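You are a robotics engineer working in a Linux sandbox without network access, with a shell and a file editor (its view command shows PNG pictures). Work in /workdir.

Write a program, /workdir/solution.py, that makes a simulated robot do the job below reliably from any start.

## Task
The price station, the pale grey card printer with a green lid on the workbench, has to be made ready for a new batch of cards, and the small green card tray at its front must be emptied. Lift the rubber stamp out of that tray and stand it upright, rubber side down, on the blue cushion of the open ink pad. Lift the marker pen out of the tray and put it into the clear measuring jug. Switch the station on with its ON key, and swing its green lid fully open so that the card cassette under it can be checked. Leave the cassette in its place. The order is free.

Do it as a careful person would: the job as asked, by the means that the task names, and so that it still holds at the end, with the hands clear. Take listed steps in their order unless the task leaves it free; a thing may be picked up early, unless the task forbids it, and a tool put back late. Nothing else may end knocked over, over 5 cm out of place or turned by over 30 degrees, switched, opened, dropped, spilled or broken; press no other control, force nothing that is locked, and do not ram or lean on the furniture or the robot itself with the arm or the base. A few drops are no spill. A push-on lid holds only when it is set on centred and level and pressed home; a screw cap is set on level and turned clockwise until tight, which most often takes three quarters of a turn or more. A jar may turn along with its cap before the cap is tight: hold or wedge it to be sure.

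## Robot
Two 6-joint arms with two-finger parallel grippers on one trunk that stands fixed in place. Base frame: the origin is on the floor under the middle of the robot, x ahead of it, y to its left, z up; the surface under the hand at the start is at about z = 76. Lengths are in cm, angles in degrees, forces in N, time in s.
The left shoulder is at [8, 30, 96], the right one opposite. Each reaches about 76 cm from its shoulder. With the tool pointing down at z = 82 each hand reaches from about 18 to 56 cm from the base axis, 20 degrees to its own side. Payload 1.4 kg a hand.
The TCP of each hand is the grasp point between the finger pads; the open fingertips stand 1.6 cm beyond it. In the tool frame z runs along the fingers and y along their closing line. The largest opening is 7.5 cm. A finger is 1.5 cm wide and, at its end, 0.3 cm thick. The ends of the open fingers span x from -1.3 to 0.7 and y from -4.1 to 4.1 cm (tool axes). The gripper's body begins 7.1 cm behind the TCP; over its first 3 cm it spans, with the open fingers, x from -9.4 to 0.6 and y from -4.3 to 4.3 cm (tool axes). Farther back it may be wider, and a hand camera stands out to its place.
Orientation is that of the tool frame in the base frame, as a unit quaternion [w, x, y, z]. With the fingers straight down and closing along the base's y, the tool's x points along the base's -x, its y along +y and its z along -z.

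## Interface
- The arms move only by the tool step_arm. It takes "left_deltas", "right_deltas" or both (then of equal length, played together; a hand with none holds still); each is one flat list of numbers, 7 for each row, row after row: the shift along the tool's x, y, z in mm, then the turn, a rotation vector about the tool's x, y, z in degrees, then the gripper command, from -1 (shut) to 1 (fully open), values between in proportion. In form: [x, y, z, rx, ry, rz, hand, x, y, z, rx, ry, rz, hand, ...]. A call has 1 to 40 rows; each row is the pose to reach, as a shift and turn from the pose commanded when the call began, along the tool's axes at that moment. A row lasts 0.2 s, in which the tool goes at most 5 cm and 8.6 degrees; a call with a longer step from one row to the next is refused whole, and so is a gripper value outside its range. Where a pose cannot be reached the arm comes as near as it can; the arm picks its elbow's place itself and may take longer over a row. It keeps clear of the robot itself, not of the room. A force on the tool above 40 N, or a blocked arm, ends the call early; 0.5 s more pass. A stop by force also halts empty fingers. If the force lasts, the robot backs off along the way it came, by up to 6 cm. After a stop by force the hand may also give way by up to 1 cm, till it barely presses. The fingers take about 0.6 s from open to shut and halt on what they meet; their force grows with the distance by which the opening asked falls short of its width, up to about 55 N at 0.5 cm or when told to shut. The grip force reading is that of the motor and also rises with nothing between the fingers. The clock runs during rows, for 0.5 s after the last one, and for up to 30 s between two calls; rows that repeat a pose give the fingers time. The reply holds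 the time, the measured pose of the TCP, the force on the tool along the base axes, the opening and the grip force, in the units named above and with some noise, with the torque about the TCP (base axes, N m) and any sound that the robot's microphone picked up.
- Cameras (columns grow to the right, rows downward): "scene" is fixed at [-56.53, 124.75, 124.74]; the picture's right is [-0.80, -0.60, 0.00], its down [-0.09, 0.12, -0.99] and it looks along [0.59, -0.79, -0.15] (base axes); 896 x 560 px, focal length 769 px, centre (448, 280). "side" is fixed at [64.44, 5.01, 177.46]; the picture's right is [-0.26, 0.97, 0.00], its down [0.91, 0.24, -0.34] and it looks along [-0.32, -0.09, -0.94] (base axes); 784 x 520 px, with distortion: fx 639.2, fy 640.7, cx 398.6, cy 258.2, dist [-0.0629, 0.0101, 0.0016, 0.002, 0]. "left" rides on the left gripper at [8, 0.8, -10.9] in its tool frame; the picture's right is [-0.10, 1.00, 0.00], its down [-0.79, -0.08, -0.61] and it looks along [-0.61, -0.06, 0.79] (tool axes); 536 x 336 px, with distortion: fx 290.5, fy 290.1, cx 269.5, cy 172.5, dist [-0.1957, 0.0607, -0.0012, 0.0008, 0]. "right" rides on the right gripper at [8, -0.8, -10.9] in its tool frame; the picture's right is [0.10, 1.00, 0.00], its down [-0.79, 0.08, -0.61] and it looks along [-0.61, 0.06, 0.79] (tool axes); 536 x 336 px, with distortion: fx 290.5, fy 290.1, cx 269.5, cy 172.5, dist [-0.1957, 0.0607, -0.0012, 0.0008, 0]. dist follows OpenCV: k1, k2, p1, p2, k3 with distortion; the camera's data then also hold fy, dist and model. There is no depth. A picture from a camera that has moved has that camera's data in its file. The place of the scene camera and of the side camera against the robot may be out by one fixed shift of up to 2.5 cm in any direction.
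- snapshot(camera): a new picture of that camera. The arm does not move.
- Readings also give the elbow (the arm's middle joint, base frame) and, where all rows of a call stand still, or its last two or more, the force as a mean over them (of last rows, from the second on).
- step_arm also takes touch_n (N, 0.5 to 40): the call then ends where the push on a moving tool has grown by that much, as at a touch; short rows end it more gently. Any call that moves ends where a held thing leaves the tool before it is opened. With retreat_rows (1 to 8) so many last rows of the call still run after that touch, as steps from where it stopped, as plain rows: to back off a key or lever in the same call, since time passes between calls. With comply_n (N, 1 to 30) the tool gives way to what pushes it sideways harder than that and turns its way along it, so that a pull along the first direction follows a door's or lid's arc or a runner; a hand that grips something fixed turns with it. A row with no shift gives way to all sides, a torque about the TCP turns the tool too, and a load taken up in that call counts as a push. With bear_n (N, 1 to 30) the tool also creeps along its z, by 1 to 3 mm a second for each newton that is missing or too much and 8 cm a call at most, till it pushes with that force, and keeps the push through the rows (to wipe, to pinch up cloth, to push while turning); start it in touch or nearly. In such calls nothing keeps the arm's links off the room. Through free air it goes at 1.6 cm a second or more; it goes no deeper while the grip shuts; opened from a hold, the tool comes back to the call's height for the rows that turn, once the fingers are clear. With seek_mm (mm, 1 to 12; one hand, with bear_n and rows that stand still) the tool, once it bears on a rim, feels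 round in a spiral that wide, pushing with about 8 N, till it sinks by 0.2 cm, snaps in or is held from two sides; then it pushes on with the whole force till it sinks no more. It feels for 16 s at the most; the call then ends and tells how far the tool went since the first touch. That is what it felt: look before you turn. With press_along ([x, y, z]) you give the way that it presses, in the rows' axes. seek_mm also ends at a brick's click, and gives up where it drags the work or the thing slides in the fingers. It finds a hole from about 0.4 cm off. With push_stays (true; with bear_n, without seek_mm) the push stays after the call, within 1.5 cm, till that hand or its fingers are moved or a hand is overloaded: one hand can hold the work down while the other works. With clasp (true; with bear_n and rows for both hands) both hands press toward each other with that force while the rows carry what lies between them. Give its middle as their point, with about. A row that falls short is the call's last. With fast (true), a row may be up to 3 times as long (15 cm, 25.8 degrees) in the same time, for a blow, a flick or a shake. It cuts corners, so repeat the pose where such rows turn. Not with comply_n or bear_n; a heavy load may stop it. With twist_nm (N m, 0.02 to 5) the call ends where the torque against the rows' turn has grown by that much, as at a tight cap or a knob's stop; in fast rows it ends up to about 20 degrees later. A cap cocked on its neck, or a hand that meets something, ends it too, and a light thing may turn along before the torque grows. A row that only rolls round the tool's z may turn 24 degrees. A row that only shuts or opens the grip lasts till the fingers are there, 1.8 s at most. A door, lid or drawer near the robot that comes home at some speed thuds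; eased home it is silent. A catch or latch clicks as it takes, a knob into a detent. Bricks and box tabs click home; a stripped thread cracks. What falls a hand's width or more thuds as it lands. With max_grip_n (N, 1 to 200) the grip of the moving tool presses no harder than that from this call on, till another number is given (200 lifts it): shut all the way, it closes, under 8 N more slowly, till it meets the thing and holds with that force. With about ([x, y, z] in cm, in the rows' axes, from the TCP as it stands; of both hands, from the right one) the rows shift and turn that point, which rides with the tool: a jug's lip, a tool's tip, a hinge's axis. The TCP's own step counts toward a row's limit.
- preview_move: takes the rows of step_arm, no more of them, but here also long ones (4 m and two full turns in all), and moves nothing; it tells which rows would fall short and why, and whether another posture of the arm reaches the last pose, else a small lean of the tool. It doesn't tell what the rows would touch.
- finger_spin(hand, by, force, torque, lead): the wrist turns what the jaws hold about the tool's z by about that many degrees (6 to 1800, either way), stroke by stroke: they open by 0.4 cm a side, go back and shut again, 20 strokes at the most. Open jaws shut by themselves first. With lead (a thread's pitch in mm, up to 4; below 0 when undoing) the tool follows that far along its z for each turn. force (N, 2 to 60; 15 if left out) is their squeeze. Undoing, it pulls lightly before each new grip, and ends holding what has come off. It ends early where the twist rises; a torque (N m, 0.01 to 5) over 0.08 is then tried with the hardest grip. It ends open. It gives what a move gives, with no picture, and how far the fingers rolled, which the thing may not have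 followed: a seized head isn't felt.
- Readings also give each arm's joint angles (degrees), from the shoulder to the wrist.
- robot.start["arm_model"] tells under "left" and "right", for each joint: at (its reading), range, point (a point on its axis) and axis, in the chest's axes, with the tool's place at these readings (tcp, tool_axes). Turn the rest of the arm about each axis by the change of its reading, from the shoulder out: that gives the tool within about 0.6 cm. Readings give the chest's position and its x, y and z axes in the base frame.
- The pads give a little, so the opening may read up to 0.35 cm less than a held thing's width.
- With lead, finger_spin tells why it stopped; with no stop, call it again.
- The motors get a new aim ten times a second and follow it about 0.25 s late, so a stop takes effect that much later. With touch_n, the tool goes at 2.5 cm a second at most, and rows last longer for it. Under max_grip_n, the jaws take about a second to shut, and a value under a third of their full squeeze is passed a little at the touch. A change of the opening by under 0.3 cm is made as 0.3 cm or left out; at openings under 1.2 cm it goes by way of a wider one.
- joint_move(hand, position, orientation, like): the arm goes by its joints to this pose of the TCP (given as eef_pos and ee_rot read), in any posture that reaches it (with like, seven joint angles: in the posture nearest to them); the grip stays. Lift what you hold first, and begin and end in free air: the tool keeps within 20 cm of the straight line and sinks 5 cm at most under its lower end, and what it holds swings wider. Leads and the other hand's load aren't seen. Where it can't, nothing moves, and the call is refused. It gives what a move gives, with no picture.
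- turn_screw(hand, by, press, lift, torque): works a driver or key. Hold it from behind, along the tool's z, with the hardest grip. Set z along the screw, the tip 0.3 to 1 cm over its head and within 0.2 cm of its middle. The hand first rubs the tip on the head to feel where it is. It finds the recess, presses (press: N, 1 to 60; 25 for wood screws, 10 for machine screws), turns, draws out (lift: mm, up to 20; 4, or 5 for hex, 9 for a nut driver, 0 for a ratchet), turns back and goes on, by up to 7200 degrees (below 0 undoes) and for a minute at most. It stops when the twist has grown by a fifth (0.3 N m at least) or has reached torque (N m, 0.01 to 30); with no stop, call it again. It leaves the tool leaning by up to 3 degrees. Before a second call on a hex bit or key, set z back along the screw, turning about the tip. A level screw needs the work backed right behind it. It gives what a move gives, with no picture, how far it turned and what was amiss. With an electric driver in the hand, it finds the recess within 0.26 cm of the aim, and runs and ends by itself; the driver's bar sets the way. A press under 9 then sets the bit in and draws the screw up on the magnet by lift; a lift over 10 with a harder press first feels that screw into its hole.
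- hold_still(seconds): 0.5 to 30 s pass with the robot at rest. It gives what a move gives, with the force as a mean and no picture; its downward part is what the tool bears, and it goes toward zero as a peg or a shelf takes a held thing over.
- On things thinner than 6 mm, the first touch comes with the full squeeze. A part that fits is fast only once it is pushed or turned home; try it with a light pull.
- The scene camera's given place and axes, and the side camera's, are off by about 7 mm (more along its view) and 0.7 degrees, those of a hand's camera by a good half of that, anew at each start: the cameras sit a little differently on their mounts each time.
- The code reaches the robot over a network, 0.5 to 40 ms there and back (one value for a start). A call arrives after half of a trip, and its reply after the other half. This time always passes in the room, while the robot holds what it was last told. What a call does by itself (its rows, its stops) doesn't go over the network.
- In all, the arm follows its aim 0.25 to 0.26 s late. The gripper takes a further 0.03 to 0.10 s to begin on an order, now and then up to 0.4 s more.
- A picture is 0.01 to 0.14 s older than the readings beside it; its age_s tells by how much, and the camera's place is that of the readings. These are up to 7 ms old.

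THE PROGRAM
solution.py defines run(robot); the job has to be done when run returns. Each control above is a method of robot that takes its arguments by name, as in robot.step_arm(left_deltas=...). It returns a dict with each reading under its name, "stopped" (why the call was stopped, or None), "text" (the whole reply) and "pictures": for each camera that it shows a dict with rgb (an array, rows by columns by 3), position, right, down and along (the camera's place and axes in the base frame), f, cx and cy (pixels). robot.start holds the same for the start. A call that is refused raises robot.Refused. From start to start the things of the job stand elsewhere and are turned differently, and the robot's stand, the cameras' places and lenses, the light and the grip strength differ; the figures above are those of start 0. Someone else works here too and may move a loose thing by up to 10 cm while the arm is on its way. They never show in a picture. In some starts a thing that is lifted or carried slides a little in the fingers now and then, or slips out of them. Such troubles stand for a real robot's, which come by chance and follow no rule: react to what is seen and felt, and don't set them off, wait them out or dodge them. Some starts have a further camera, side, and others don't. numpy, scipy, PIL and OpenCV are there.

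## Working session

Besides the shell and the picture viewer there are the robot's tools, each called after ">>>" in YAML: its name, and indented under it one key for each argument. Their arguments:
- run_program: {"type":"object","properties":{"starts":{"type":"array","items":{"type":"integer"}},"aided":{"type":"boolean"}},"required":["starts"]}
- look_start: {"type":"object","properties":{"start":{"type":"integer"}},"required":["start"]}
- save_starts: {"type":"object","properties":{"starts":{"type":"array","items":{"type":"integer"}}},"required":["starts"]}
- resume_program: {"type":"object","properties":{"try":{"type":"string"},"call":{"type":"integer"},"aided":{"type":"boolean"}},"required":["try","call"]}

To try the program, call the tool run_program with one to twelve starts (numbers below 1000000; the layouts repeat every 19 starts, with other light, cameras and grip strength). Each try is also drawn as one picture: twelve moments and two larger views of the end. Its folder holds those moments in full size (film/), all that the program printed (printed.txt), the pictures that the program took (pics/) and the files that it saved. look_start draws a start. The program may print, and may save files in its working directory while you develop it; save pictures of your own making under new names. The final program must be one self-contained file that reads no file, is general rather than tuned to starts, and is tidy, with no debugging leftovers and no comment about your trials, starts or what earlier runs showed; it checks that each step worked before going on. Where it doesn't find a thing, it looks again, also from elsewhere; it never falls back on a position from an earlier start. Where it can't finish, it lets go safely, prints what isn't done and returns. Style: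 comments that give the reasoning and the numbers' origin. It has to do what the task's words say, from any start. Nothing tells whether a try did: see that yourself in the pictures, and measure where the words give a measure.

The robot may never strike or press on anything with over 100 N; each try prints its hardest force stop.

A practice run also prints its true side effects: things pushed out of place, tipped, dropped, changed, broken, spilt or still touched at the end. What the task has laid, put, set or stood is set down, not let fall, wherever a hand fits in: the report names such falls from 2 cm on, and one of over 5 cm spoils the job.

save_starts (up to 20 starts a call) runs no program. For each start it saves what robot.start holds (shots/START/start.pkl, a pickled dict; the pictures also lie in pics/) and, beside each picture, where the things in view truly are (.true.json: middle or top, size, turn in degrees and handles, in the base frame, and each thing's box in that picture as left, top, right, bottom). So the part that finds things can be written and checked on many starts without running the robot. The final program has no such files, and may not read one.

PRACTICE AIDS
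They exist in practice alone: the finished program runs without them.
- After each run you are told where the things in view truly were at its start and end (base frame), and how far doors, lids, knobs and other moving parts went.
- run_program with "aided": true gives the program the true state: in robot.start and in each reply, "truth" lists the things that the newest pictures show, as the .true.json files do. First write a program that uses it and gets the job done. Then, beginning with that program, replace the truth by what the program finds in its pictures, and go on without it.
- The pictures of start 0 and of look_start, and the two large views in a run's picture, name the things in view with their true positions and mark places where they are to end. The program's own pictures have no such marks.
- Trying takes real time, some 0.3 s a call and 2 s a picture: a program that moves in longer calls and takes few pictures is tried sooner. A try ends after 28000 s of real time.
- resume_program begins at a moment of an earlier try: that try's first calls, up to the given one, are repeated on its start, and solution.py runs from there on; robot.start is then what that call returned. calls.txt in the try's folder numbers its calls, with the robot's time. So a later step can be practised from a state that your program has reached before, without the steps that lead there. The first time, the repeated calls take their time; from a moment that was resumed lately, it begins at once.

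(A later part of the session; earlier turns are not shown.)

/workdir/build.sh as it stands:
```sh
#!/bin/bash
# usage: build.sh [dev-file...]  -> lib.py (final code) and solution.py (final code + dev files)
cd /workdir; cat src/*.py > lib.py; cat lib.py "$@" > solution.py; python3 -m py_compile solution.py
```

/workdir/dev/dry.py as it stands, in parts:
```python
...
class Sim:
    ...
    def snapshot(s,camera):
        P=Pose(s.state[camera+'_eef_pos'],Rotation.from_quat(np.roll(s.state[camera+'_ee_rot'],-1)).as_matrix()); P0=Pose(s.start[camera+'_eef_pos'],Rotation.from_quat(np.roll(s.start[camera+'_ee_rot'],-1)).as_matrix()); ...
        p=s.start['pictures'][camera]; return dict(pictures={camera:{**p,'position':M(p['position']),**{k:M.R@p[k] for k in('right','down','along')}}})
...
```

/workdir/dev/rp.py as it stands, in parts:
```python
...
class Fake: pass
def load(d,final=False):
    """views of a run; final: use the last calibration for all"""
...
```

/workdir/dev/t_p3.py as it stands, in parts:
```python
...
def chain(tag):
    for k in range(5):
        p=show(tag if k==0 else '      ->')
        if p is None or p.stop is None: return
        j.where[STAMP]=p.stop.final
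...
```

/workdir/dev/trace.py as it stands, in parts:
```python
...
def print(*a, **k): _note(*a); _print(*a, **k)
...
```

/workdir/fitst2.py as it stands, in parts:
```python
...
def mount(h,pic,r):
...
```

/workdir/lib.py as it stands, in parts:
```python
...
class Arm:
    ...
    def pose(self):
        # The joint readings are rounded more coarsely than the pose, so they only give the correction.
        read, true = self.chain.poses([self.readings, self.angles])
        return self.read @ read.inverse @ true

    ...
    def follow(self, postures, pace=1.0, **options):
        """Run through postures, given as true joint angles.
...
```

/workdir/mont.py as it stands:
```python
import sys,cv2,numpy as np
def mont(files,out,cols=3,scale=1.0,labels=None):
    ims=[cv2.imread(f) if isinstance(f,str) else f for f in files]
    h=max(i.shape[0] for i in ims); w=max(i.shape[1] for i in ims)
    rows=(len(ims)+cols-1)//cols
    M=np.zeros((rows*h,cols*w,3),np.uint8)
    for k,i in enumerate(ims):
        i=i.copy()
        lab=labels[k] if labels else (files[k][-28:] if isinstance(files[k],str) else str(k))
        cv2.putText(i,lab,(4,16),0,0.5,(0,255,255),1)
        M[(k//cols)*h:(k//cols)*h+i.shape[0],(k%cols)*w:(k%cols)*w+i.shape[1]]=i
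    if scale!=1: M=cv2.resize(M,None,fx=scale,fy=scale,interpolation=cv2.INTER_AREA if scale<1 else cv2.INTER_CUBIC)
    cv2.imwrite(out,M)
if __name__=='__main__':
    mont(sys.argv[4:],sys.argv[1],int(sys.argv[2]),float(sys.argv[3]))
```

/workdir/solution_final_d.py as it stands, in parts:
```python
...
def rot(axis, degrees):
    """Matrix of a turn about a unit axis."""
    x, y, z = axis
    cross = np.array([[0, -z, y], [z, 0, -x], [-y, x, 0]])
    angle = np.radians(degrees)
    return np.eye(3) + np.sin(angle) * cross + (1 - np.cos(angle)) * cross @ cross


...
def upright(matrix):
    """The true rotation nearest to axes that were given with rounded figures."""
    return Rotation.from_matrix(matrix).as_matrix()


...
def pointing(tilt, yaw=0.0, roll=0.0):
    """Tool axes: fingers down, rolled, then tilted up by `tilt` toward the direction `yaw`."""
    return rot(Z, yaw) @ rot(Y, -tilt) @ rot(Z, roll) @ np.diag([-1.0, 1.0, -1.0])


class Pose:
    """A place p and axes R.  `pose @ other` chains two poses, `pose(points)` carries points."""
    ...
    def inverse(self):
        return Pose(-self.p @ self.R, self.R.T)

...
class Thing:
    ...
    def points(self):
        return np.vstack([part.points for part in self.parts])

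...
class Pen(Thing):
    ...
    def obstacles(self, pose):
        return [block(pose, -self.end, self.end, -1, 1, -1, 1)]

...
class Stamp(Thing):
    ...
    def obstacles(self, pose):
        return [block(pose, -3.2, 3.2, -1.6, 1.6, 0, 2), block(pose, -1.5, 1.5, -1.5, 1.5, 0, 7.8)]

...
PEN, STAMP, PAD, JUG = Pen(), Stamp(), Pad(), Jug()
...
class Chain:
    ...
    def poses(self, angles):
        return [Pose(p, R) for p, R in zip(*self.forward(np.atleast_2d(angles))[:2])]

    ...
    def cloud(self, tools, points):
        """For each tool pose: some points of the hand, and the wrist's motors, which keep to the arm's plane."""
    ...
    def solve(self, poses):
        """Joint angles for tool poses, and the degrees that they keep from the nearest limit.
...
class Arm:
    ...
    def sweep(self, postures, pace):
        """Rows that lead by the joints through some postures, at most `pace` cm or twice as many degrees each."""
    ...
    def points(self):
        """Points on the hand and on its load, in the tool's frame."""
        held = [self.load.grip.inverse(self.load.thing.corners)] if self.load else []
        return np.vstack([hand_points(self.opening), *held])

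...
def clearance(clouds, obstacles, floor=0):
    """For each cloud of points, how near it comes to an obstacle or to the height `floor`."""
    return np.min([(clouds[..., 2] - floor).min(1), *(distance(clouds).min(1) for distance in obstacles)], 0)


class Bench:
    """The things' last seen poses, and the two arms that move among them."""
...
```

>>> resume_program:
  try: "053_start4007"
  call: 86

```text
start 4007: the program ran to its end; ended at 163 s after 1 calls; force stops 0; side effects: none; picture: runs/054_start4007/film.png
truly, at the start (base frame, cm): rubber stamp middle [49.0, -9.5, 82.3], turned 0.0 degrees; pad top [27.1, 12.9, 77.4], turned 8.0 degrees; marker pen middle [46.0, -3.8, 79.3], turned 0.0 degrees; measuring jug middle [45.9, 13.6, 83.2], turned -18.0 degrees; price station power key middle [55.2, -1.0, 88.6], slid to -0.0 (shut 0.0, open 0.2); price station lid middle [62.0, -7.0, 89.7], turned to -0.0 degrees (shut 0.0, open 92.0); price station print key middle [55.2, -13.0, 88.6], slid to -0.0 (shut 0.0, open 0.2); ink pad middle [26.6, 16.5, 76.8], turned 8.0 degrees; sponge middle [52.0, 48.0, 77.6]; price station middle [59.3, -6.9, 85.2], turned -90.0 degrees; returns card middle [55.0, 60.0, 76.0], turned -5.0 degrees; price station plug middle [77.8, -22.5, 84.8], turned -90.0 degrees; right workbench drawer middle [43.2, 1.5, 63.8], slid to 0.0 (shut 0.0, open 47.5); price station cord middle [75.7, -18.1, 77.5]; cleaning cloth middle [78.9, 20.6, 76.1], its own corners [[66.4, 33.7, 76.1], [65.5, 10.0, 76.3], [89.8, 8.6, 76.1], [90.7, 32.3, 76.2]], 100% lying open; kitchen scale tare button middle [50.4, 70.5, 77.9], slid to -0.0 (shut 0.0, open 0.2)
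truly, at the end (base frame, cm): rubber stamp middle [49.0, -9.5, 82.3], turned 0.0 degrees; pad top [27.1, 12.9, 77.4], turned 8.0 degrees; marker pen middle [39.6, -2.7, 76.9], turned 90.0 degrees; measuring jug middle [52.4, 13.8, 83.2], turned -17.0 degrees; price station power key middle [55.2, -1.0, 88.6], slid to -0.0 (shut 0.0, open 0.2); price station lid middle [62.0, -7.0, 89.7], turned to -0.0 degrees (shut 0.0, open 92.0); price station print key middle [55.2, -13.0, 88.6], slid to -0.0 (shut 0.0, open 0.2); right workbench drawer middle [43.2, 1.5, 63.8], slid to 0.0 (shut 0.0, open 47.5); price station middle [59.3, -6.9, 85.2], turned -90.0 degrees; ink pad middle [26.6, 16.5, 76.8], turned 8.0 degrees; price station cord middle [75.7, -18.1, 77.5]; price station plug middle [77.8, -22.5, 84.8], turned -90.0 degrees; sponge middle [52.0, 48.0, 77.6]; kitchen scale tare button middle [50.4, 70.5, 77.9], slid to -0.0 (shut 0.0, open 0.2); returns card middle [55.0, 60.0, 76.0], turned -5.0 degrees
truly, parts that move: price station power key slides from 0 (shut) to 2 (open) mm: -0 at the start, -0 to -0 on the way, -0 at the end; price station lid turns from 0 (shut) to 92 (open) degrees: -0 at the start, -0 to -0 on the way, -0 at the end; price station print key slides from 0 (shut) to 2 (open) mm: -0 at the start, -0 to -0 on the way, -0 at the end; right workbench drawer slides from 0 (shut) to 475 (open) mm: 0 at the start, 0 to 0 on the way, 0 at the end; kitchen scale tare button slides from 0 (shut) to 2 (open) mm: -0 at the start, -0 to -0 on the way, -0 at the end
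clock 162.6
right_eef_pos [39.89, -8.26, 81.88]
right_ee_rot [-0.199, 0.699, 0.66, 0.192]
right_gripper_width 4.47
left_eef_pos [22.27, 53.98, 102.44]
```

>>> resume_program:
  try: "053_start4007"
  call: 96

```text
start 4007: the program ran to its end; ended at 183 s after 1 calls; force stops 0; side effects: marker is still touched; picture: runs/055_start4007/film.png
truly, at the start (base frame, cm): rubber stamp middle [49.0, -9.5, 82.3], turned 0.0 degrees; pad top [27.1, 12.9, 77.4], turned 8.0 degrees; marker pen middle [46.0, -3.8, 79.3], turned 0.0 degrees; measuring jug middle [45.9, 13.6, 83.2], turned -18.0 degrees; price station power key middle [55.2, -1.0, 88.6], slid to -0.0 (shut 0.0, open 0.2); price station lid middle [62.0, -7.0, 89.7], turned to -0.0 degrees (shut 0.0, open 92.0); price station print key middle [55.2, -13.0, 88.6], slid to -0.0 (shut 0.0, open 0.2); ink pad middle [26.6, 16.5, 76.8], turned 8.0 degrees; sponge middle [52.0, 48.0, 77.6]; price station middle [59.3, -6.9, 85.2], turned -90.0 degrees; returns card middle [55.0, 60.0, 76.0], turned -5.0 degrees; price station plug middle [77.8, -22.5, 84.8], turned -90.0 degrees; right workbench drawer middle [43.2, 1.5, 63.8], slid to 0.0 (shut 0.0, open 47.5); price station cord middle [75.7, -18.1, 77.5]; cleaning cloth middle [78.9, 20.6, 76.1], its own corners [[66.4, 33.7, 76.1], [65.5, 10.0, 76.3], [89.8, 8.6, 76.1], [90.7, 32.3, 76.2]], 100% lying open; kitchen scale tare button middle [50.4, 70.5, 77.9], slid to -0.0 (shut 0.0, open 0.2)
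truly, at the end (base frame, cm): rubber stamp middle [49.0, -9.5, 82.3], turned 0.0 degrees; pad top [27.1, 12.9, 77.4], turned 8.0 degrees; marker pen middle [38.6, 11.2, 105.2], turned 167.0 degrees; measuring jug middle [52.4, 13.8, 83.2], turned -17.0 degrees; price station power key middle [55.2, -1.0, 88.6], slid to -0.0 (shut 0.0, open 0.2); price station lid middle [62.0, -7.0, 89.7], turned to -0.0 degrees (shut 0.0, open 92.0); price station print key middle [55.2, -13.0, 88.6], slid to -0.0 (shut 0.0, open 0.2); ink pad middle [26.6, 16.5, 76.8], turned 8.0 degrees; price station middle [59.3, -6.9, 85.2], turned -90.0 degrees; sponge middle [52.0, 48.0, 77.6]; kitchen scale tare button middle [50.4, 70.5, 77.9], slid to -0.0 (shut 0.0, open 0.2); returns card middle [55.0, 60.0, 76.0], turned -5.0 degrees
truly, parts that move: price station power key slides from 0 (shut) to 2 (open) mm: -0 at the start, -0 to -0 on the way, -0 at the end; price station lid turns from 0 (shut) to 92 (open) degrees: -0 at the start, -0 to -0 on the way, -0 at the end; price station print key slides from 0 (shut) to 2 (open) mm: -0 at the start, -0 to -0 on the way, -0 at the end; right workbench drawer slides from 0 (shut) to 475 (open) mm: 0 at the start, 0 to 0 on the way, 0 at the end; kitchen scale tare button slides from 0 (shut) to 2 (open) mm: -0 at the start, -0 to -0 on the way, -0 at the end
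clock 182.9
right_eef_pos [40.56, 9.77, 110.15]
right_ee_rot [0.253, -0.228, 0.898, 0.277]
right_gripper_width 1.62
left_eef_pos [22.27, 54.03, 102.54]
```

>>> resume_program:
  try: "053_start4007"
  call: 83

```text
start 4007: the program ran to its end; ended at 156 s after 1 calls; force stops 0; side effects: none; picture: runs/056_start4007/film.png
truly, at the start (base frame, cm): rubber stamp middle [49.0, -9.5, 82.3], turned 0.0 degrees; pad top [27.1, 12.9, 77.4], turned 8.0 degrees; marker pen middle [46.0, -3.8, 79.3], turned 0.0 degrees; measuring jug middle [45.9, 13.6, 83.2], turned -18.0 degrees; price station power key middle [55.2, -1.0, 88.6], slid to -0.0 (shut 0.0, open 0.2); price station lid middle [62.0, -7.0, 89.7], turned to -0.0 degrees (shut 0.0, open 92.0); price station print key middle [55.2, -13.0, 88.6], slid to -0.0 (shut 0.0, open 0.2); ink pad middle [26.6, 16.5, 76.8], turned 8.0 degrees; sponge middle [52.0, 48.0, 77.6]; price station middle [59.3, -6.9, 85.2], turned -90.0 degrees; returns card middle [55.0, 60.0, 76.0], turned -5.0 degrees; price station plug middle [77.8, -22.5, 84.8], turned -90.0 degrees; right workbench drawer middle [43.2, 1.5, 63.8], slid to 0.0 (shut 0.0, open 47.5); price station cord middle [75.7, -18.1, 77.5]; cleaning cloth middle [78.9, 20.6, 76.1], its own corners [[66.4, 33.7, 76.1], [65.5, 10.0, 76.3], [89.8, 8.6, 76.1], [90.7, 32.3, 76.2]], 100% lying open; kitchen scale tare button middle [50.4, 70.5, 77.9], slid to -0.0 (shut 0.0, open 0.2)
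truly, at the end (base frame, cm): rubber stamp middle [49.0, -9.5, 82.3], turned 0.0 degrees; pad top [27.1, 12.9, 77.4], turned 8.0 degrees; marker pen middle [39.6, -2.7, 76.9], turned 90.0 degrees; measuring jug middle [52.4, 13.8, 83.2], turned -17.0 degrees; price station power key middle [55.2, -1.0, 88.6], slid to -0.0 (shut 0.0, open 0.2); price station lid middle [62.0, -7.0, 89.7], turned to -0.0 degrees (shut 0.0, open 92.0); sponge middle [52.0, 48.0, 77.6]; kitchen scale tare button middle [50.4, 70.5, 77.9], slid to -0.0 (shut 0.0, open 0.2); returns card middle [55.0, 60.0, 76.0], turned -5.0 degrees
truly, parts that move: price station power key slides from 0 (shut) to 2 (open) mm: -0 at the start, -0 to -0 on the way, -0 at the end; price station lid turns from 0 (shut) to 92 (open) degrees: -0 at the start, -0 to -0 on the way, -0 at the end; price station print key slides from 0 (shut) to 2 (open) mm: -0 at the start, -0 to -0 on the way, -0 at the end; right workbench drawer slides from 0 (shut) to 475 (open) mm: 0 at the start, 0 to 0 on the way, 0 at the end; kitchen scale tare button slides from 0 (shut) to 2 (open) mm: -0 at the start, -0 to -0 on the way, -0 at the end
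clock 156.5
right_eef_pos [23.27, -54.39, 102.74]
right_ee_rot [0.185, 0.462, 0.863, -0.081]
right_gripper_width 4.47
left_eef_pos [22.26, 53.96, 102.4]
```

```bash
cd /workdir; sed -n 56,82p runs/053_start4007/calls.txt; cat runs/053_start4007/pics/100_left.json
```

```text
56 105.2 s step_arm
57 106.2 s hold_still
58 106.2 s snapshot
59 108.2 s step_arm
60 109.1 s step_arm
61 110.3 s step_arm
62 111.2 s step_arm
63 112.1 s step_arm
64 114.4 s step_arm
65 116.2 s step_arm
66 124.0 s step_arm
67 125.0 s hold_still
68 125.1 s snapshot
69 126.2 s step_arm
70 127.2 s step_arm
71 128.7 s step_arm
72 129.6 s step_arm
73 130.5 s step_arm
74 132.1 s step_arm
75 133.2 s step_arm
76 134.3 s step_arm
77 136.4 s step_arm
78 142.3 s step_arm
79 147.7 s step_arm
80 148.7 s hold_still
81 148.7 s snapshot
82 155.6 s step_arm
{"position": [19.04, 12.88, 97.73], "right": [0.5107, 0.8563, 0.0779], "down": [0.4003, -0.317, 0.8598], "along": [0.7609, -0.4079, -0.5046], "f": 290.5, "cx": 269.5, "cy": 172.5, "fy": 290.1, "dist": [-0.1957, 0.0607, -0.0012, 0.0008, 0], "model": "radial", "age_s": 0.021}
```

>>> resume_program:
  try: "053_start4007"
  call: 81

```text
start 4007: the program ran to its end; ended at 149 s after 1 calls; force stops 0; side effects: none; picture: runs/057_start4007/film.png
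truly, at the start (base frame, cm): rubber stamp middle [49.0, -9.5, 82.3], turned 0.0 degrees; pad top [27.1, 12.9, 77.4], turned 8.0 degrees; marker pen middle [46.0, -3.8, 79.3], turned 0.0 degrees; measuring jug middle [45.9, 13.6, 83.2], turned -18.0 degrees; price station power key middle [55.2, -1.0, 88.6], slid to -0.0 (shut 0.0, open 0.2); price station lid middle [62.0, -7.0, 89.7], turned to -0.0 degrees (shut 0.0, open 92.0); price station print key middle [55.2, -13.0, 88.6], slid to -0.0 (shut 0.0, open 0.2); ink pad middle [26.6, 16.5, 76.8], turned 8.0 degrees; sponge middle [52.0, 48.0, 77.6]; price station middle [59.3, -6.9, 85.2], turned -90.0 degrees; returns card middle [55.0, 60.0, 76.0], turned -5.0 degrees; price station plug middle [77.8, -22.5, 84.8], turned -90.0 degrees; right workbench drawer middle [43.2, 1.5, 63.8], slid to 0.0 (shut 0.0, open 47.5); price station cord middle [75.7, -18.1, 77.5]; cleaning cloth middle [78.9, 20.6, 76.1], its own corners [[66.4, 33.7, 76.1], [65.5, 10.0, 76.3], [89.8, 8.6, 76.1], [90.7, 32.3, 76.2]], 100% lying open; kitchen scale tare button middle [50.4, 70.5, 77.9], slid to -0.0 (shut 0.0, open 0.2)
truly, at the end (base frame, cm): rubber stamp middle [49.0, -9.5, 82.3], turned 0.0 degrees; pad top [27.1, 12.9, 77.4], turned 8.0 degrees; marker pen middle [39.6, -2.7, 76.9], turned 90.0 degrees; measuring jug middle [45.9, 13.6, 83.2], turned -18.0 degrees; price station power key middle [55.2, -1.0, 88.6], slid to -0.0 (shut 0.0, open 0.2); price station lid middle [62.0, -7.0, 89.7], turned to -0.0 degrees (shut 0.0, open 92.0); ink pad middle [26.6, 16.5, 76.8], turned 8.0 degrees; right workbench drawer middle [43.2, 1.5, 63.8], slid to 0.0 (shut 0.0, open 47.5); price station print key middle [55.2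, -13.0, 88.6], slid to -0.0 (shut 0.0, open 0.2); price station middle [59.3, -6.9, 85.2], turned -90.0 degrees
truly, parts that move: price station power key slides from 0 (shut) to 2 (open) mm: -0 at the start, -0 to -0 on the way, -0 at the end; price station lid turns from 0 (shut) to 92 (open) degrees: -0 at the start, -0 to -0 on the way, -0 at the end; price station print key slides from 0 (shut) to 2 (open) mm: -0 at the start, -0 to -0 on the way, -0 at the end; right workbench drawer slides from 0 (shut) to 475 (open) mm: 0 at the start, 0 to 0 on the way, 0 at the end; kitchen scale tare button slides from 0 (shut) to 2 (open) mm: -0 at the start, -0 to -0 on the way, -0 at the end
clock 148.7
right_eef_pos [23.31, -54.41, 102.77]
right_ee_rot [0.185, 0.462, 0.863, -0.081]
right_gripper_width 4.47
left_eef_pos [29.24, 7.42, 90.63]
```

```bash
cd /workdir; head -3 solution.py; ./build.sh; cmp solution.py solution_final_d.py && echo "solution.py is the final build"; cd dev; cat > t_c82.py <<'EOF'
from rp import *
import json
r=Fake(); r.start=pickle.load(open('/workdir/shots/17/start.pkl','rb')); b=Bench(r); a=b.left
def cam(p):
    j=json.load(open(p)); return Pose(j['position'],upright(np.transpose([j[k] for k in('right','down','along')])))
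d='/workdir/runs/053_start4007/pics/'
p=r.start['pictures']['left']; mount=a.read.inverse@Pose(p['position'],upright(np.transpose([p[k] for k in('right','down','along')])))
tool=cam(d+'100_left.json')@mount.inverse; print('tool',tool.p)
q=a.chain.solve([tool])[0][0]; a.readings=q; a.read=a.chain.poses(q)[0]; a.opening=7.5
b.station=Pose((55.2,-7,76)); b.where[JUG]=Pose((45.9,13.6,76)); b.right.readings=b.right.chain.solve([Pose((23.3,-54.4,102.8),pointing(25,-55))])[0][0]
sh=a.chain.points[0]; goal=Pose((*(sh+30*rot(Z,55)@X)[:2],103),pointing(25,55))
for name,way in (('planned',b.way(a,goal)),('direct',[a.chain.solve([goal])[0][0]])):
    Q=a.sweep(way,1.5); T=a.chain.poses(Q); c=a.chain.cloud(T,a.points); g=clearance(c,JUG.obstacles(b.where[JUG]))
    print(name,len(way),'rows at pace 3:',len(a.sweep([*way,way[-1]],3.))-1,'least gap to the jug %.1f cm at tcp'%g.min(),T[g.argmin()].p)
EOF
python3 t_c82.py
```

```text
def run(robot):
    s = robot.start
    for k in ('clock', 'right_eef_pos', 'right_ee_rot', 'right_gripper_width', 'left_eef_pos'): print(k, s[k])
solution.py is the final build
tool [29.2   7.43 90.62]
planned 2 rows at pace 3: 22 least gap to the jug 6.3 cm at tcp [35.9  18.72 97.4 ]
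direct 1 rows at pace 3: 21 least gap to the jug 3.2 cm at tcp [36.57 19.61 93.79]
```

```bash
cd /workdir; cat > dev/parkwatch.py <<'EOF'


def run(robot):
    b = Bench(robot); a = b.left
    b.station = Pose((55.2, -7, 76)); b.where[JUG] = Pose((45.9, 13.6, 76))
    goal = Pose((*(a.chain.points[0] + 30 * rot(Z, 55) @ X)[:2], 103), pointing(25, 55))
    way = b.way(a, goal); Q = a.sweep([*way, way[-1]], 3.)
    robot.snapshot(camera='side')
    for i in range(1, len(Q), 3):
        a.follow(Q[i:i + 3], pace=3.5)
        print(i, a.pose.p.round(1), 'gap %.1f' % clearance(a.chain.cloud([a.pose], a.points), JUG.obstacles(b.where[JUG]))[0])
        robot.snapshot(camera='side')
EOF
./build.sh dev/parkwatch.py
```

```text
(no output)
```

>>> resume_program:
  try: "053_start4007"
  call: 81

```text
start 4007: the program ran to its end; ended at 159 s after 17 calls; force stops 0; side effects: none; picture: runs/058_start4007/film.png
truly, at the start (base frame, cm): rubber stamp middle [49.0, -9.5, 82.3], turned 0.0 degrees; pad top [27.1, 12.9, 77.4], turned 8.0 degrees; marker pen middle [46.0, -3.8, 79.3], turned 0.0 degrees; measuring jug middle [45.9, 13.6, 83.2], turned -18.0 degrees; price station power key middle [55.2, -1.0, 88.6], slid to -0.0 (shut 0.0, open 0.2); price station lid middle [62.0, -7.0, 89.7], turned to -0.0 degrees (shut 0.0, open 92.0); price station print key middle [55.2, -13.0, 88.6], slid to -0.0 (shut 0.0, open 0.2); ink pad middle [26.6, 16.5, 76.8], turned 8.0 degrees; sponge middle [52.0, 48.0, 77.6]; price station middle [59.3, -6.9, 85.2], turned -90.0 degrees; returns card middle [55.0, 60.0, 76.0], turned -5.0 degrees; price station plug middle [77.8, -22.5, 84.8], turned -90.0 degrees; right workbench drawer middle [43.2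, 1.5, 63.8], slid to 0.0 (shut 0.0, open 47.5); price station cord middle [75.7, -18.1, 77.5]; cleaning cloth middle [78.9, 20.6, 76.1], its own corners [[66.4, 33.7, 76.1], [65.5, 10.0, 76.3], [89.8, 8.6, 76.1], [90.7, 32.3, 76.2]], 100% lying open; kitchen scale tare button middle [50.4, 70.5, 77.9], slid to -0.0 (shut 0.0, open 0.2)
truly, at the end (base frame, cm): rubber stamp middle [49.0, -9.5, 82.3], turned 0.0 degrees; pad top [27.1, 12.9, 77.4], turned 8.0 degrees; marker pen middle [39.6, -2.7, 76.9], turned 90.0 degrees; measuring jug middle [45.9, 13.6, 83.2], turned -18.0 degrees; price station power key middle [55.2, -1.0, 88.6], slid to -0.0 (shut 0.0, open 0.2); price station lid middle [62.0, -7.0, 89.7], turned to -0.0 degrees (shut 0.0, open 92.0); sponge middle [52.0, 48.0, 77.6]; kitchen scale tare button middle [50.4, 70.5, 77.9], slid to -0.0 (shut 0.0, open 0.2); returns card middle [55.0, 60.0, 76.0], turned -5.0 degrees
truly, parts that move: price station power key slides from 0 (shut) to 2 (open) mm: -0 at the start, -0 to -0 on the way, -0 at the end; price station lid turns from 0 (shut) to 92 (open) degrees: -0 at the start, -0 to -0 on the way, -0 at the end; price station print key slides from 0 (shut) to 2 (open) mm: -0 at the start, -0 to -0 on the way, -0 at the end; right workbench drawer slides from 0 (shut) to 475 (open) mm: 0 at the start, 0 to 0 on the way, 0 at the end; kitchen scale tare button slides from 0 (shut) to 2 (open) mm: -0 at the start, -0 to -0 on the way, -0 at the end
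1 [31.1  9.7 95.4] gap 7.2
4 [35.5 17.3 97.3] gap 6.5
7 [37.7 25.9 98.3] gap 7.9
10 [36.9 34.6 99.4] gap 14.4
13 [ 34.3  42.5 100.8] gap 22.6
16 [ 29.6  49.1 101.5] gap 30.3
19 [ 23.1  54.7 103.3] gap 38.1
22 [ 23.2  54.7 103.3] gap 38.0
```

```bash
cd /workdir; ./build.sh; cmp solution.py solution_final_d.py && echo "solution.py is the final build"; d=$(ls -d runs/* | tail -1); echo $d; ls $d/pics | grep png; python3 - <<EOF
import cv2,glob,numpy as np
P=[p for p in sorted(glob.glob('$d/pics/*side.png'))][-9:]
ims=[]
for p in P:
    im=cv2.imread(p).astype('f4'); im=(im*min(2,110/im.mean())).clip(0,255).astype('u1'); im=cv2.resize(im,None,fx=.62,fy=.62,interpolation=cv2.INTER_AREA); cv2.putText(im,p.split('/')[-1],(4,16),0,.5,(0,255,255),1); ims.append(im)
ims+=[ims[0]*0]*(-len(ims)%3)
cv2.imwrite('v/a.png',np.vstack([np.hstack(ims[i:i+3]) for i in range(0,len(ims),3)]))
EOF
```

```text
solution.py is the final build
runs/058_start4007
102_left.png
103_side.png
105_side.png
107_side.png
109_side.png
111_side.png
113_side.png
116_side.png
118_side.png
120_side.png
```

View /workdir/v/a.png

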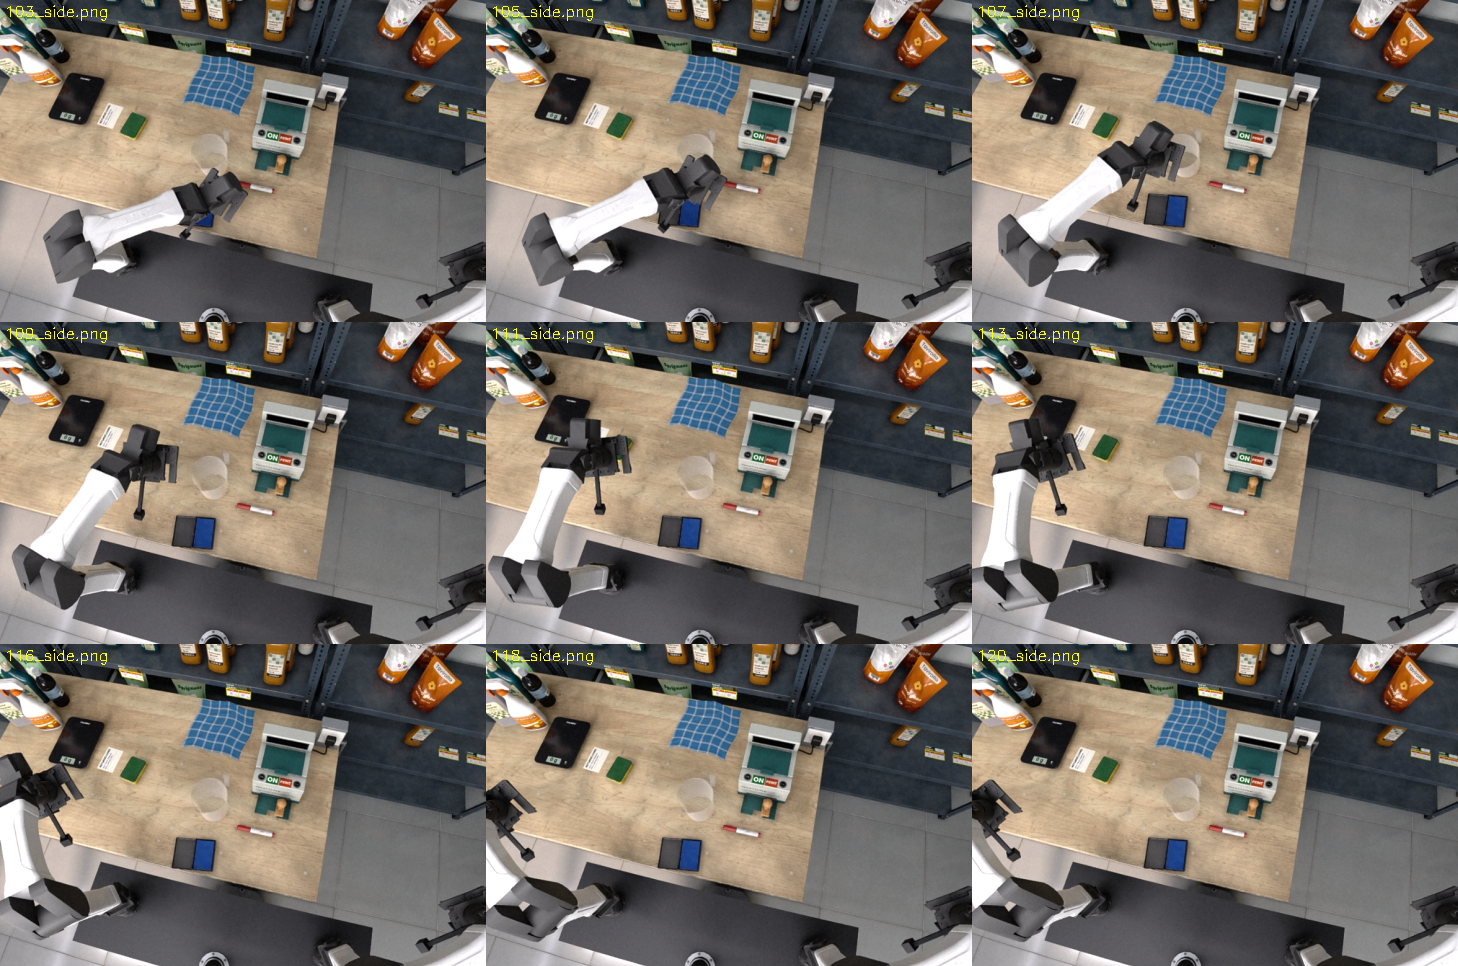

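```bash
cd /workdir; cp dev/peek2.py solution.py
```

```text
(no output)
```

>>> resume_program:
  try: "053_start4007"
  call: 82

```text
start 4007: the program ran to its end; ended at 156 s after 1 calls; force stops 0; side effects: none; picture: runs/059_start4007/film.png
truly, at the start (base frame, cm): rubber stamp middle [49.0, -9.5, 82.3], turned 0.0 degrees; pad top [27.1, 12.9, 77.4], turned 8.0 degrees; marker pen middle [46.0, -3.8, 79.3], turned 0.0 degrees; measuring jug middle [45.9, 13.6, 83.2], turned -18.0 degrees; price station power key middle [55.2, -1.0, 88.6], slid to -0.0 (shut 0.0, open 0.2); price station lid middle [62.0, -7.0, 89.7], turned to -0.0 degrees (shut 0.0, open 92.0); price station print key middle [55.2, -13.0, 88.6], slid to -0.0 (shut 0.0, open 0.2); ink pad middle [26.6, 16.5, 76.8], turned 8.0 degrees; sponge middle [52.0, 48.0, 77.6]; price station middle [59.3, -6.9, 85.2], turned -90.0 degrees; returns card middle [55.0, 60.0, 76.0], turned -5.0 degrees; price station plug middle [77.8, -22.5, 84.8], turned -90.0 degrees; right workbench drawer middle [43.2, 1.5, 63.8], slid to 0.0 (shut 0.0, open 47.5); price station cord middle [75.7, -18.1, 77.5]; cleaning cloth middle [78.9, 20.6, 76.1], its own corners [[66.4, 33.7, 76.1], [65.5, 10.0, 76.3], [89.8, 8.6, 76.1], [90.7, 32.3, 76.2]], 100% lying open; kitchen scale tare button middle [50.4, 70.5, 77.9], slid to -0.0 (shut 0.0, open 0.2)
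truly, at the end (base frame, cm): rubber stamp middle [49.0, -9.5, 82.3], turned 0.0 degrees; pad top [27.1, 12.9, 77.4], turned 8.0 degrees; marker pen middle [39.6, -2.7, 76.9], turned 90.0 degrees; measuring jug middle [52.4, 13.8, 83.2], turned -17.0 degrees; price station power key middle [55.2, -1.0, 88.6], slid to -0.0 (shut 0.0, open 0.2); price station lid middle [62.0, -7.0, 89.7], turned to -0.0 degrees (shut 0.0, open 92.0); sponge middle [52.0, 48.0, 77.6]; kitchen scale tare button middle [50.4, 70.5, 77.9], slid to -0.0 (shut 0.0, open 0.2); returns card middle [55.0, 60.0, 76.0], turned -5.0 degrees
truly, parts that move: price station power key slides from 0 (shut) to 2 (open) mm: -0 at the start, -0 to -0 on the way, -0 at the end; price station lid turns from 0 (shut) to 92 (open) degrees: -0 at the start, -0 to -0 on the way, -0 at the end; price station print key slides from 0 (shut) to 2 (open) mm: -0 at the start, -0 to -0 on the way, -0 at the end; right workbench drawer slides from 0 (shut) to 475 (open) mm: 0 at the start, 0 to 0 on the way, 0 at the end; kitchen scale tare button slides from 0 (shut) to 2 (open) mm: -0 at the start, -0 to -0 on the way, -0 at the end
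clock 155.6
right_eef_pos [23.28, -54.39, 102.73]
right_ee_rot [0.185, 0.462, 0.863, -0.082]
right_gripper_width 4.47
left_eef_pos [22.25, 53.96, 102.4]
```

```bash
cd /workdir; ./build.sh; cmp solution.py solution_final_d.py && echo "solution.py is the final build"
```

```text
solution.py is the final build
```

```bash
cd /workdir; cat > dev/parkwatch.py <<'EOF'


def run(robot):
    b = Bench(robot); a = b.left
    goal = Pose((*(a.chain.points[0] + 30 * rot(Z, 55) @ X)[:2], 103), pointing(25, 55))
    a.follow(a.chain.solve([goal])[0], pace=3.0)
    print(a.pose.p.round(1), a.reply['text'][:600])
    robot.snapshot(camera='side')
EOF
./build.sh dev/parkwatch.py
```

```text
(no output)
```

>>> resume_program:
  try: "053_start4007"
  call: 81

```text
start 4007: the program ran to its end; ended at 153 s after 2 calls; force stops 0; side effects: none; picture: runs/060_start4007/film.png
truly, at the start (base frame, cm): rubber stamp middle [49.0, -9.5, 82.3], turned 0.0 degrees; pad top [27.1, 12.9, 77.4], turned 8.0 degrees; marker pen middle [46.0, -3.8, 79.3], turned 0.0 degrees; measuring jug middle [45.9, 13.6, 83.2], turned -18.0 degrees; price station power key middle [55.2, -1.0, 88.6], slid to -0.0 (shut 0.0, open 0.2); price station lid middle [62.0, -7.0, 89.7], turned to -0.0 degrees (shut 0.0, open 92.0); price station print key middle [55.2, -13.0, 88.6], slid to -0.0 (shut 0.0, open 0.2); ink pad middle [26.6, 16.5, 76.8], turned 8.0 degrees; sponge middle [52.0, 48.0, 77.6]; price station middle [59.3, -6.9, 85.2], turned -90.0 degrees; returns card middle [55.0, 60.0, 76.0], turned -5.0 degrees; price station plug middle [77.8, -22.5, 84.8], turned -90.0 degrees; right workbench drawer middle [43.2, 1.5, 63.8], slid to 0.0 (shut 0.0, open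 47.5); price station cord middle [75.7, -18.1, 77.5]; cleaning cloth middle [78.9, 20.6, 76.1], its own corners [[66.4, 33.7, 76.1], [65.5, 10.0, 76.3], [89.8, 8.6, 76.1], [90.7, 32.3, 76.2]], 100% lying open; kitchen scale tare button middle [50.4, 70.5, 77.9], slid to -0.0 (shut 0.0, open 0.2)
truly, at the end (base frame, cm): rubber stamp middle [49.0, -9.5, 82.3], turned 0.0 degrees; pad top [27.1, 12.9, 77.4], turned 8.0 degrees; marker pen middle [39.6, -2.7, 76.9], turned 90.0 degrees; measuring jug middle [52.4, 13.8, 83.2], turned -17.0 degrees; price station power key middle [55.2, -1.0, 88.6], slid to -0.0 (shut 0.0, open 0.2); price station lid middle [62.0, -7.0, 89.7], turned to -0.0 degrees (shut 0.0, open 92.0); sponge middle [52.0, 48.0, 77.6]; kitchen scale tare button middle [50.4, 70.5, 77.9], slid to -0.0 (shut 0.0, open 0.2); returns card middle [55.0, 60.0, 76.0], turned -5.0 degrees
truly, parts that move: price station power key slides from 0 (shut) to 2 (open) mm: -0 at the start, -0 to -0 on the way, -0 at the end; price station lid turns from 0 (shut) to 92 (open) degrees: -0 at the start, -0 to -0 on the way, -0 at the end; price station print key slides from 0 (shut) to 2 (open) mm: -0 at the start, -0 to -0 on the way, -0 at the end; right workbench drawer slides from 0 (shut) to 475 (open) mm: 0 at the start, 0 to 0 on the way, 0 at the end; kitchen scale tare button slides from 0 (shut) to 2 (open) mm: -0 at the start, -0 to -0 on the way, -0 at the end
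[ 23.3  54.6 102.7] clock: 153.4
left_eef_pos: [23.29, 54.63, 102.72]
left_ee_rot: [0.189, -0.452, 0.865, 0.103]
left_ft_force: [2.7, 1.3, 0.7]
left_wrist_torque: [0.01, 0.03, 0.01]
left_gripper_width: 7.5
left_finger_force: 0.0
left_joint angles: [-54.6, -6.4, 0.0, 100.7, 60.8, 90.7, 0.5]
left_elbow: [5.52, 29.21, 122.19]
right_eef_pos: [23.29, -54.39, 102.74]
right_ee_rot: [0.185, 0.462, 0.863, -0.082]
right_ft_force: [1.2, -2.2, 1.7]
right_wrist_torque: [0.01, 0.0, 0.02]
right_gripper_width: 4.47
right_finger_force: 0.0
right_joint angles: [-55.7, -5.3, 0.0, 99.4, 62.6, 88.5, 0.9]
right_elbow: [5.69, -29.61, 1
```

```bash
cd /workdir; ./build.sh; cmp solution.py solution_final_d.py && echo "solution.py is the final build"
```

```text
solution.py is the final build
```

```bash
cd /workdir/dev; cat > t_on.py <<'EOF'
# for each try: the last picture that looks at the display with the lid shut, and the lid check after it
import sys,glob,cv2,json,numpy as np
ims=[]
for d in sorted(glob.glob(f'/workdir/runs/{sys.argv[1]}_*')):
    P=[p for p in sorted(glob.glob(d+'/pics/*_right.png')) if not p.split('/')[-1].startswith('000')]
    def cyan(p):
        im=cv2.imread(p).astype('f4'); b,g,r=cv2.split(im); return ((b>1.6*r+10)&(g>1.6*r+10)&(g>0.8*b)&(b>0.85*g)&(b>1.3*im.mean())).sum()
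    tail=P[-8:]; s=[cyan(p) for p in tail]; p=tail[int(np.argmax(s))]
    im=cv2.imread(p).astype('f4'); im=(im*min(2,110/im[:150].mean())).clip(0,255).astype('u1'); im=cv2.resize(im,None,fx=.68,fy=.68,interpolation=cv2.INTER_AREA)
    cv2.putText(im,d[-4:]+' '+p.split('/')[-1][:-4],(4,im.shape[0]-6),0,.5,(0,255,255),1); ims.append(im); print(d[-4:],s)
ims+=[ims[0]*0]*(-len(ims)%4)
cv2.imwrite('/workdir/v/a.png',np.vstack([np.hstack(ims[i:i+4]) for i in range(0,len(ims),4)]))
EOF
python3 t_on.py 053; cat ../runs/053_*/printed.txt | sort | uniq -c
```

```text
4001 [np.int64(0), np.int64(0), np.int64(0), np.int64(0), np.int64(222), np.int64(276), np.int64(399), np.int64(0)]
4002 [np.int64(0), np.int64(0), np.int64(21), np.int64(541), np.int64(383), np.int64(713), np.int64(0), np.int64(0)]
4003 [np.int64(0), np.int64(0), np.int64(0), np.int64(0), np.int64(513), np.int64(325), np.int64(522), np.int64(0)]
4004 [np.int64(0), np.int64(0), np.int64(0), np.int64(0), np.int64(488), np.int64(348), np.int64(631), np.int64(0)]
4005 [np.int64(0), np.int64(0), np.int64(0), np.int64(0), np.int64(468), np.int64(341), np.int64(525), np.int64(0)]
4006 [np.int64(0), np.int64(0), np.int64(0), np.int64(0), np.int64(865), np.int64(486), np.int64(899), np.int64(0)]
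4007 [np.int64(0), np.int64(0), np.int64(0), np.int64(0), np.int64(561), np.int64(427), np.int64(701), np.int64(0)]
4008 [np.int64(0), np.int64(0), np.int64(0), np.int64(0), np.int64(506), np.int64(378), np.int64(585), np.int64(0)]
4009 [np.int64(0), np.int64(0), np.int64(0), np.int64(2), np.int64(259), np.int64(324), np.int64(404), np.int64(2)]
4010 [np.int64(0), np.int64(0), np.int64(0), np.int64(0), np.int64(678), np.int64(403), np.int64(655), np.int64(0)]
4011 [np.int64(0), np.int64(0), np.int64(0), np.int64(0), np.int64(546), np.int64(378), np.int64(662), np.int64(0)]
4012 [np.int64(0), np.int64(0), np.int64(0), np.int64(578), np.int64(453), np.int64(678), np.int64(0), np.int64(0)]
     12 Done: the pen is in the jug, the stamp is on the ink pad, the station is on and its lid is open.
```

View /workdir/v/a.png

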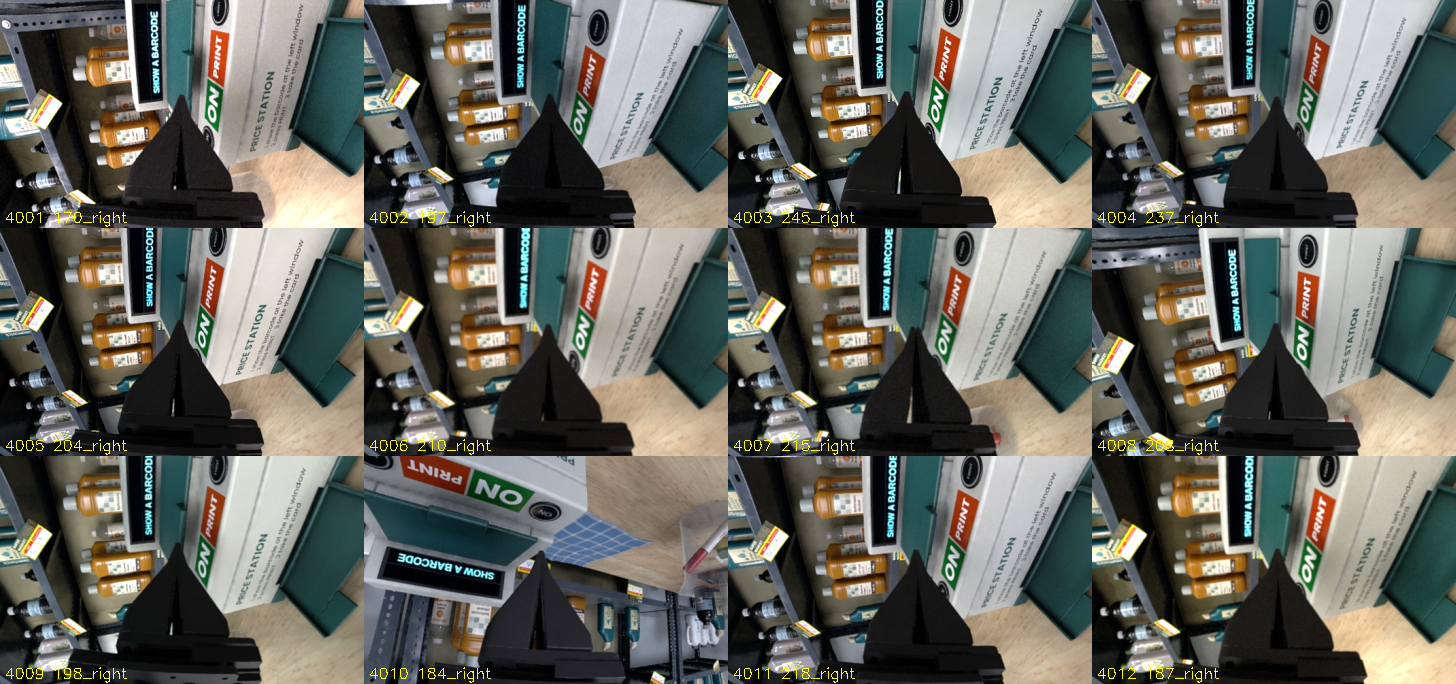

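```bash
cd /workdir; cmp solution.py runs/053_start4012/solution.py && echo "identical to the tested program"; python3 -m py_compile solution.py && echo compiles; awk 'length>120' solution.py | wc -l; grep -nE "\bopen\(|pickle|truth|imwrite|imread|np\.load|np\.save|TODO|debug|_logged|trial|earlier run" solution.py; grep -n "print(" solution.py; grep -nE "^(import|from) " solution.py
```

```text
identical to the tested program
compiles
0
1484:                print(f"Looking again: {trouble}.")
1529:        print(f"Not done: could not {name}, because {reason}.")
1531:        print("Done: the pen is in the jug, the stamp is on the ink pad, the station is on and its lid is open.")
7:import contextlib
8:import copy
9:import itertools
10:from collections import namedtuple
12:import cv2
13:import numpy as np
14:from scipy.optimize import least_squares
15:from scipy.spatial.transform import Rotation
```

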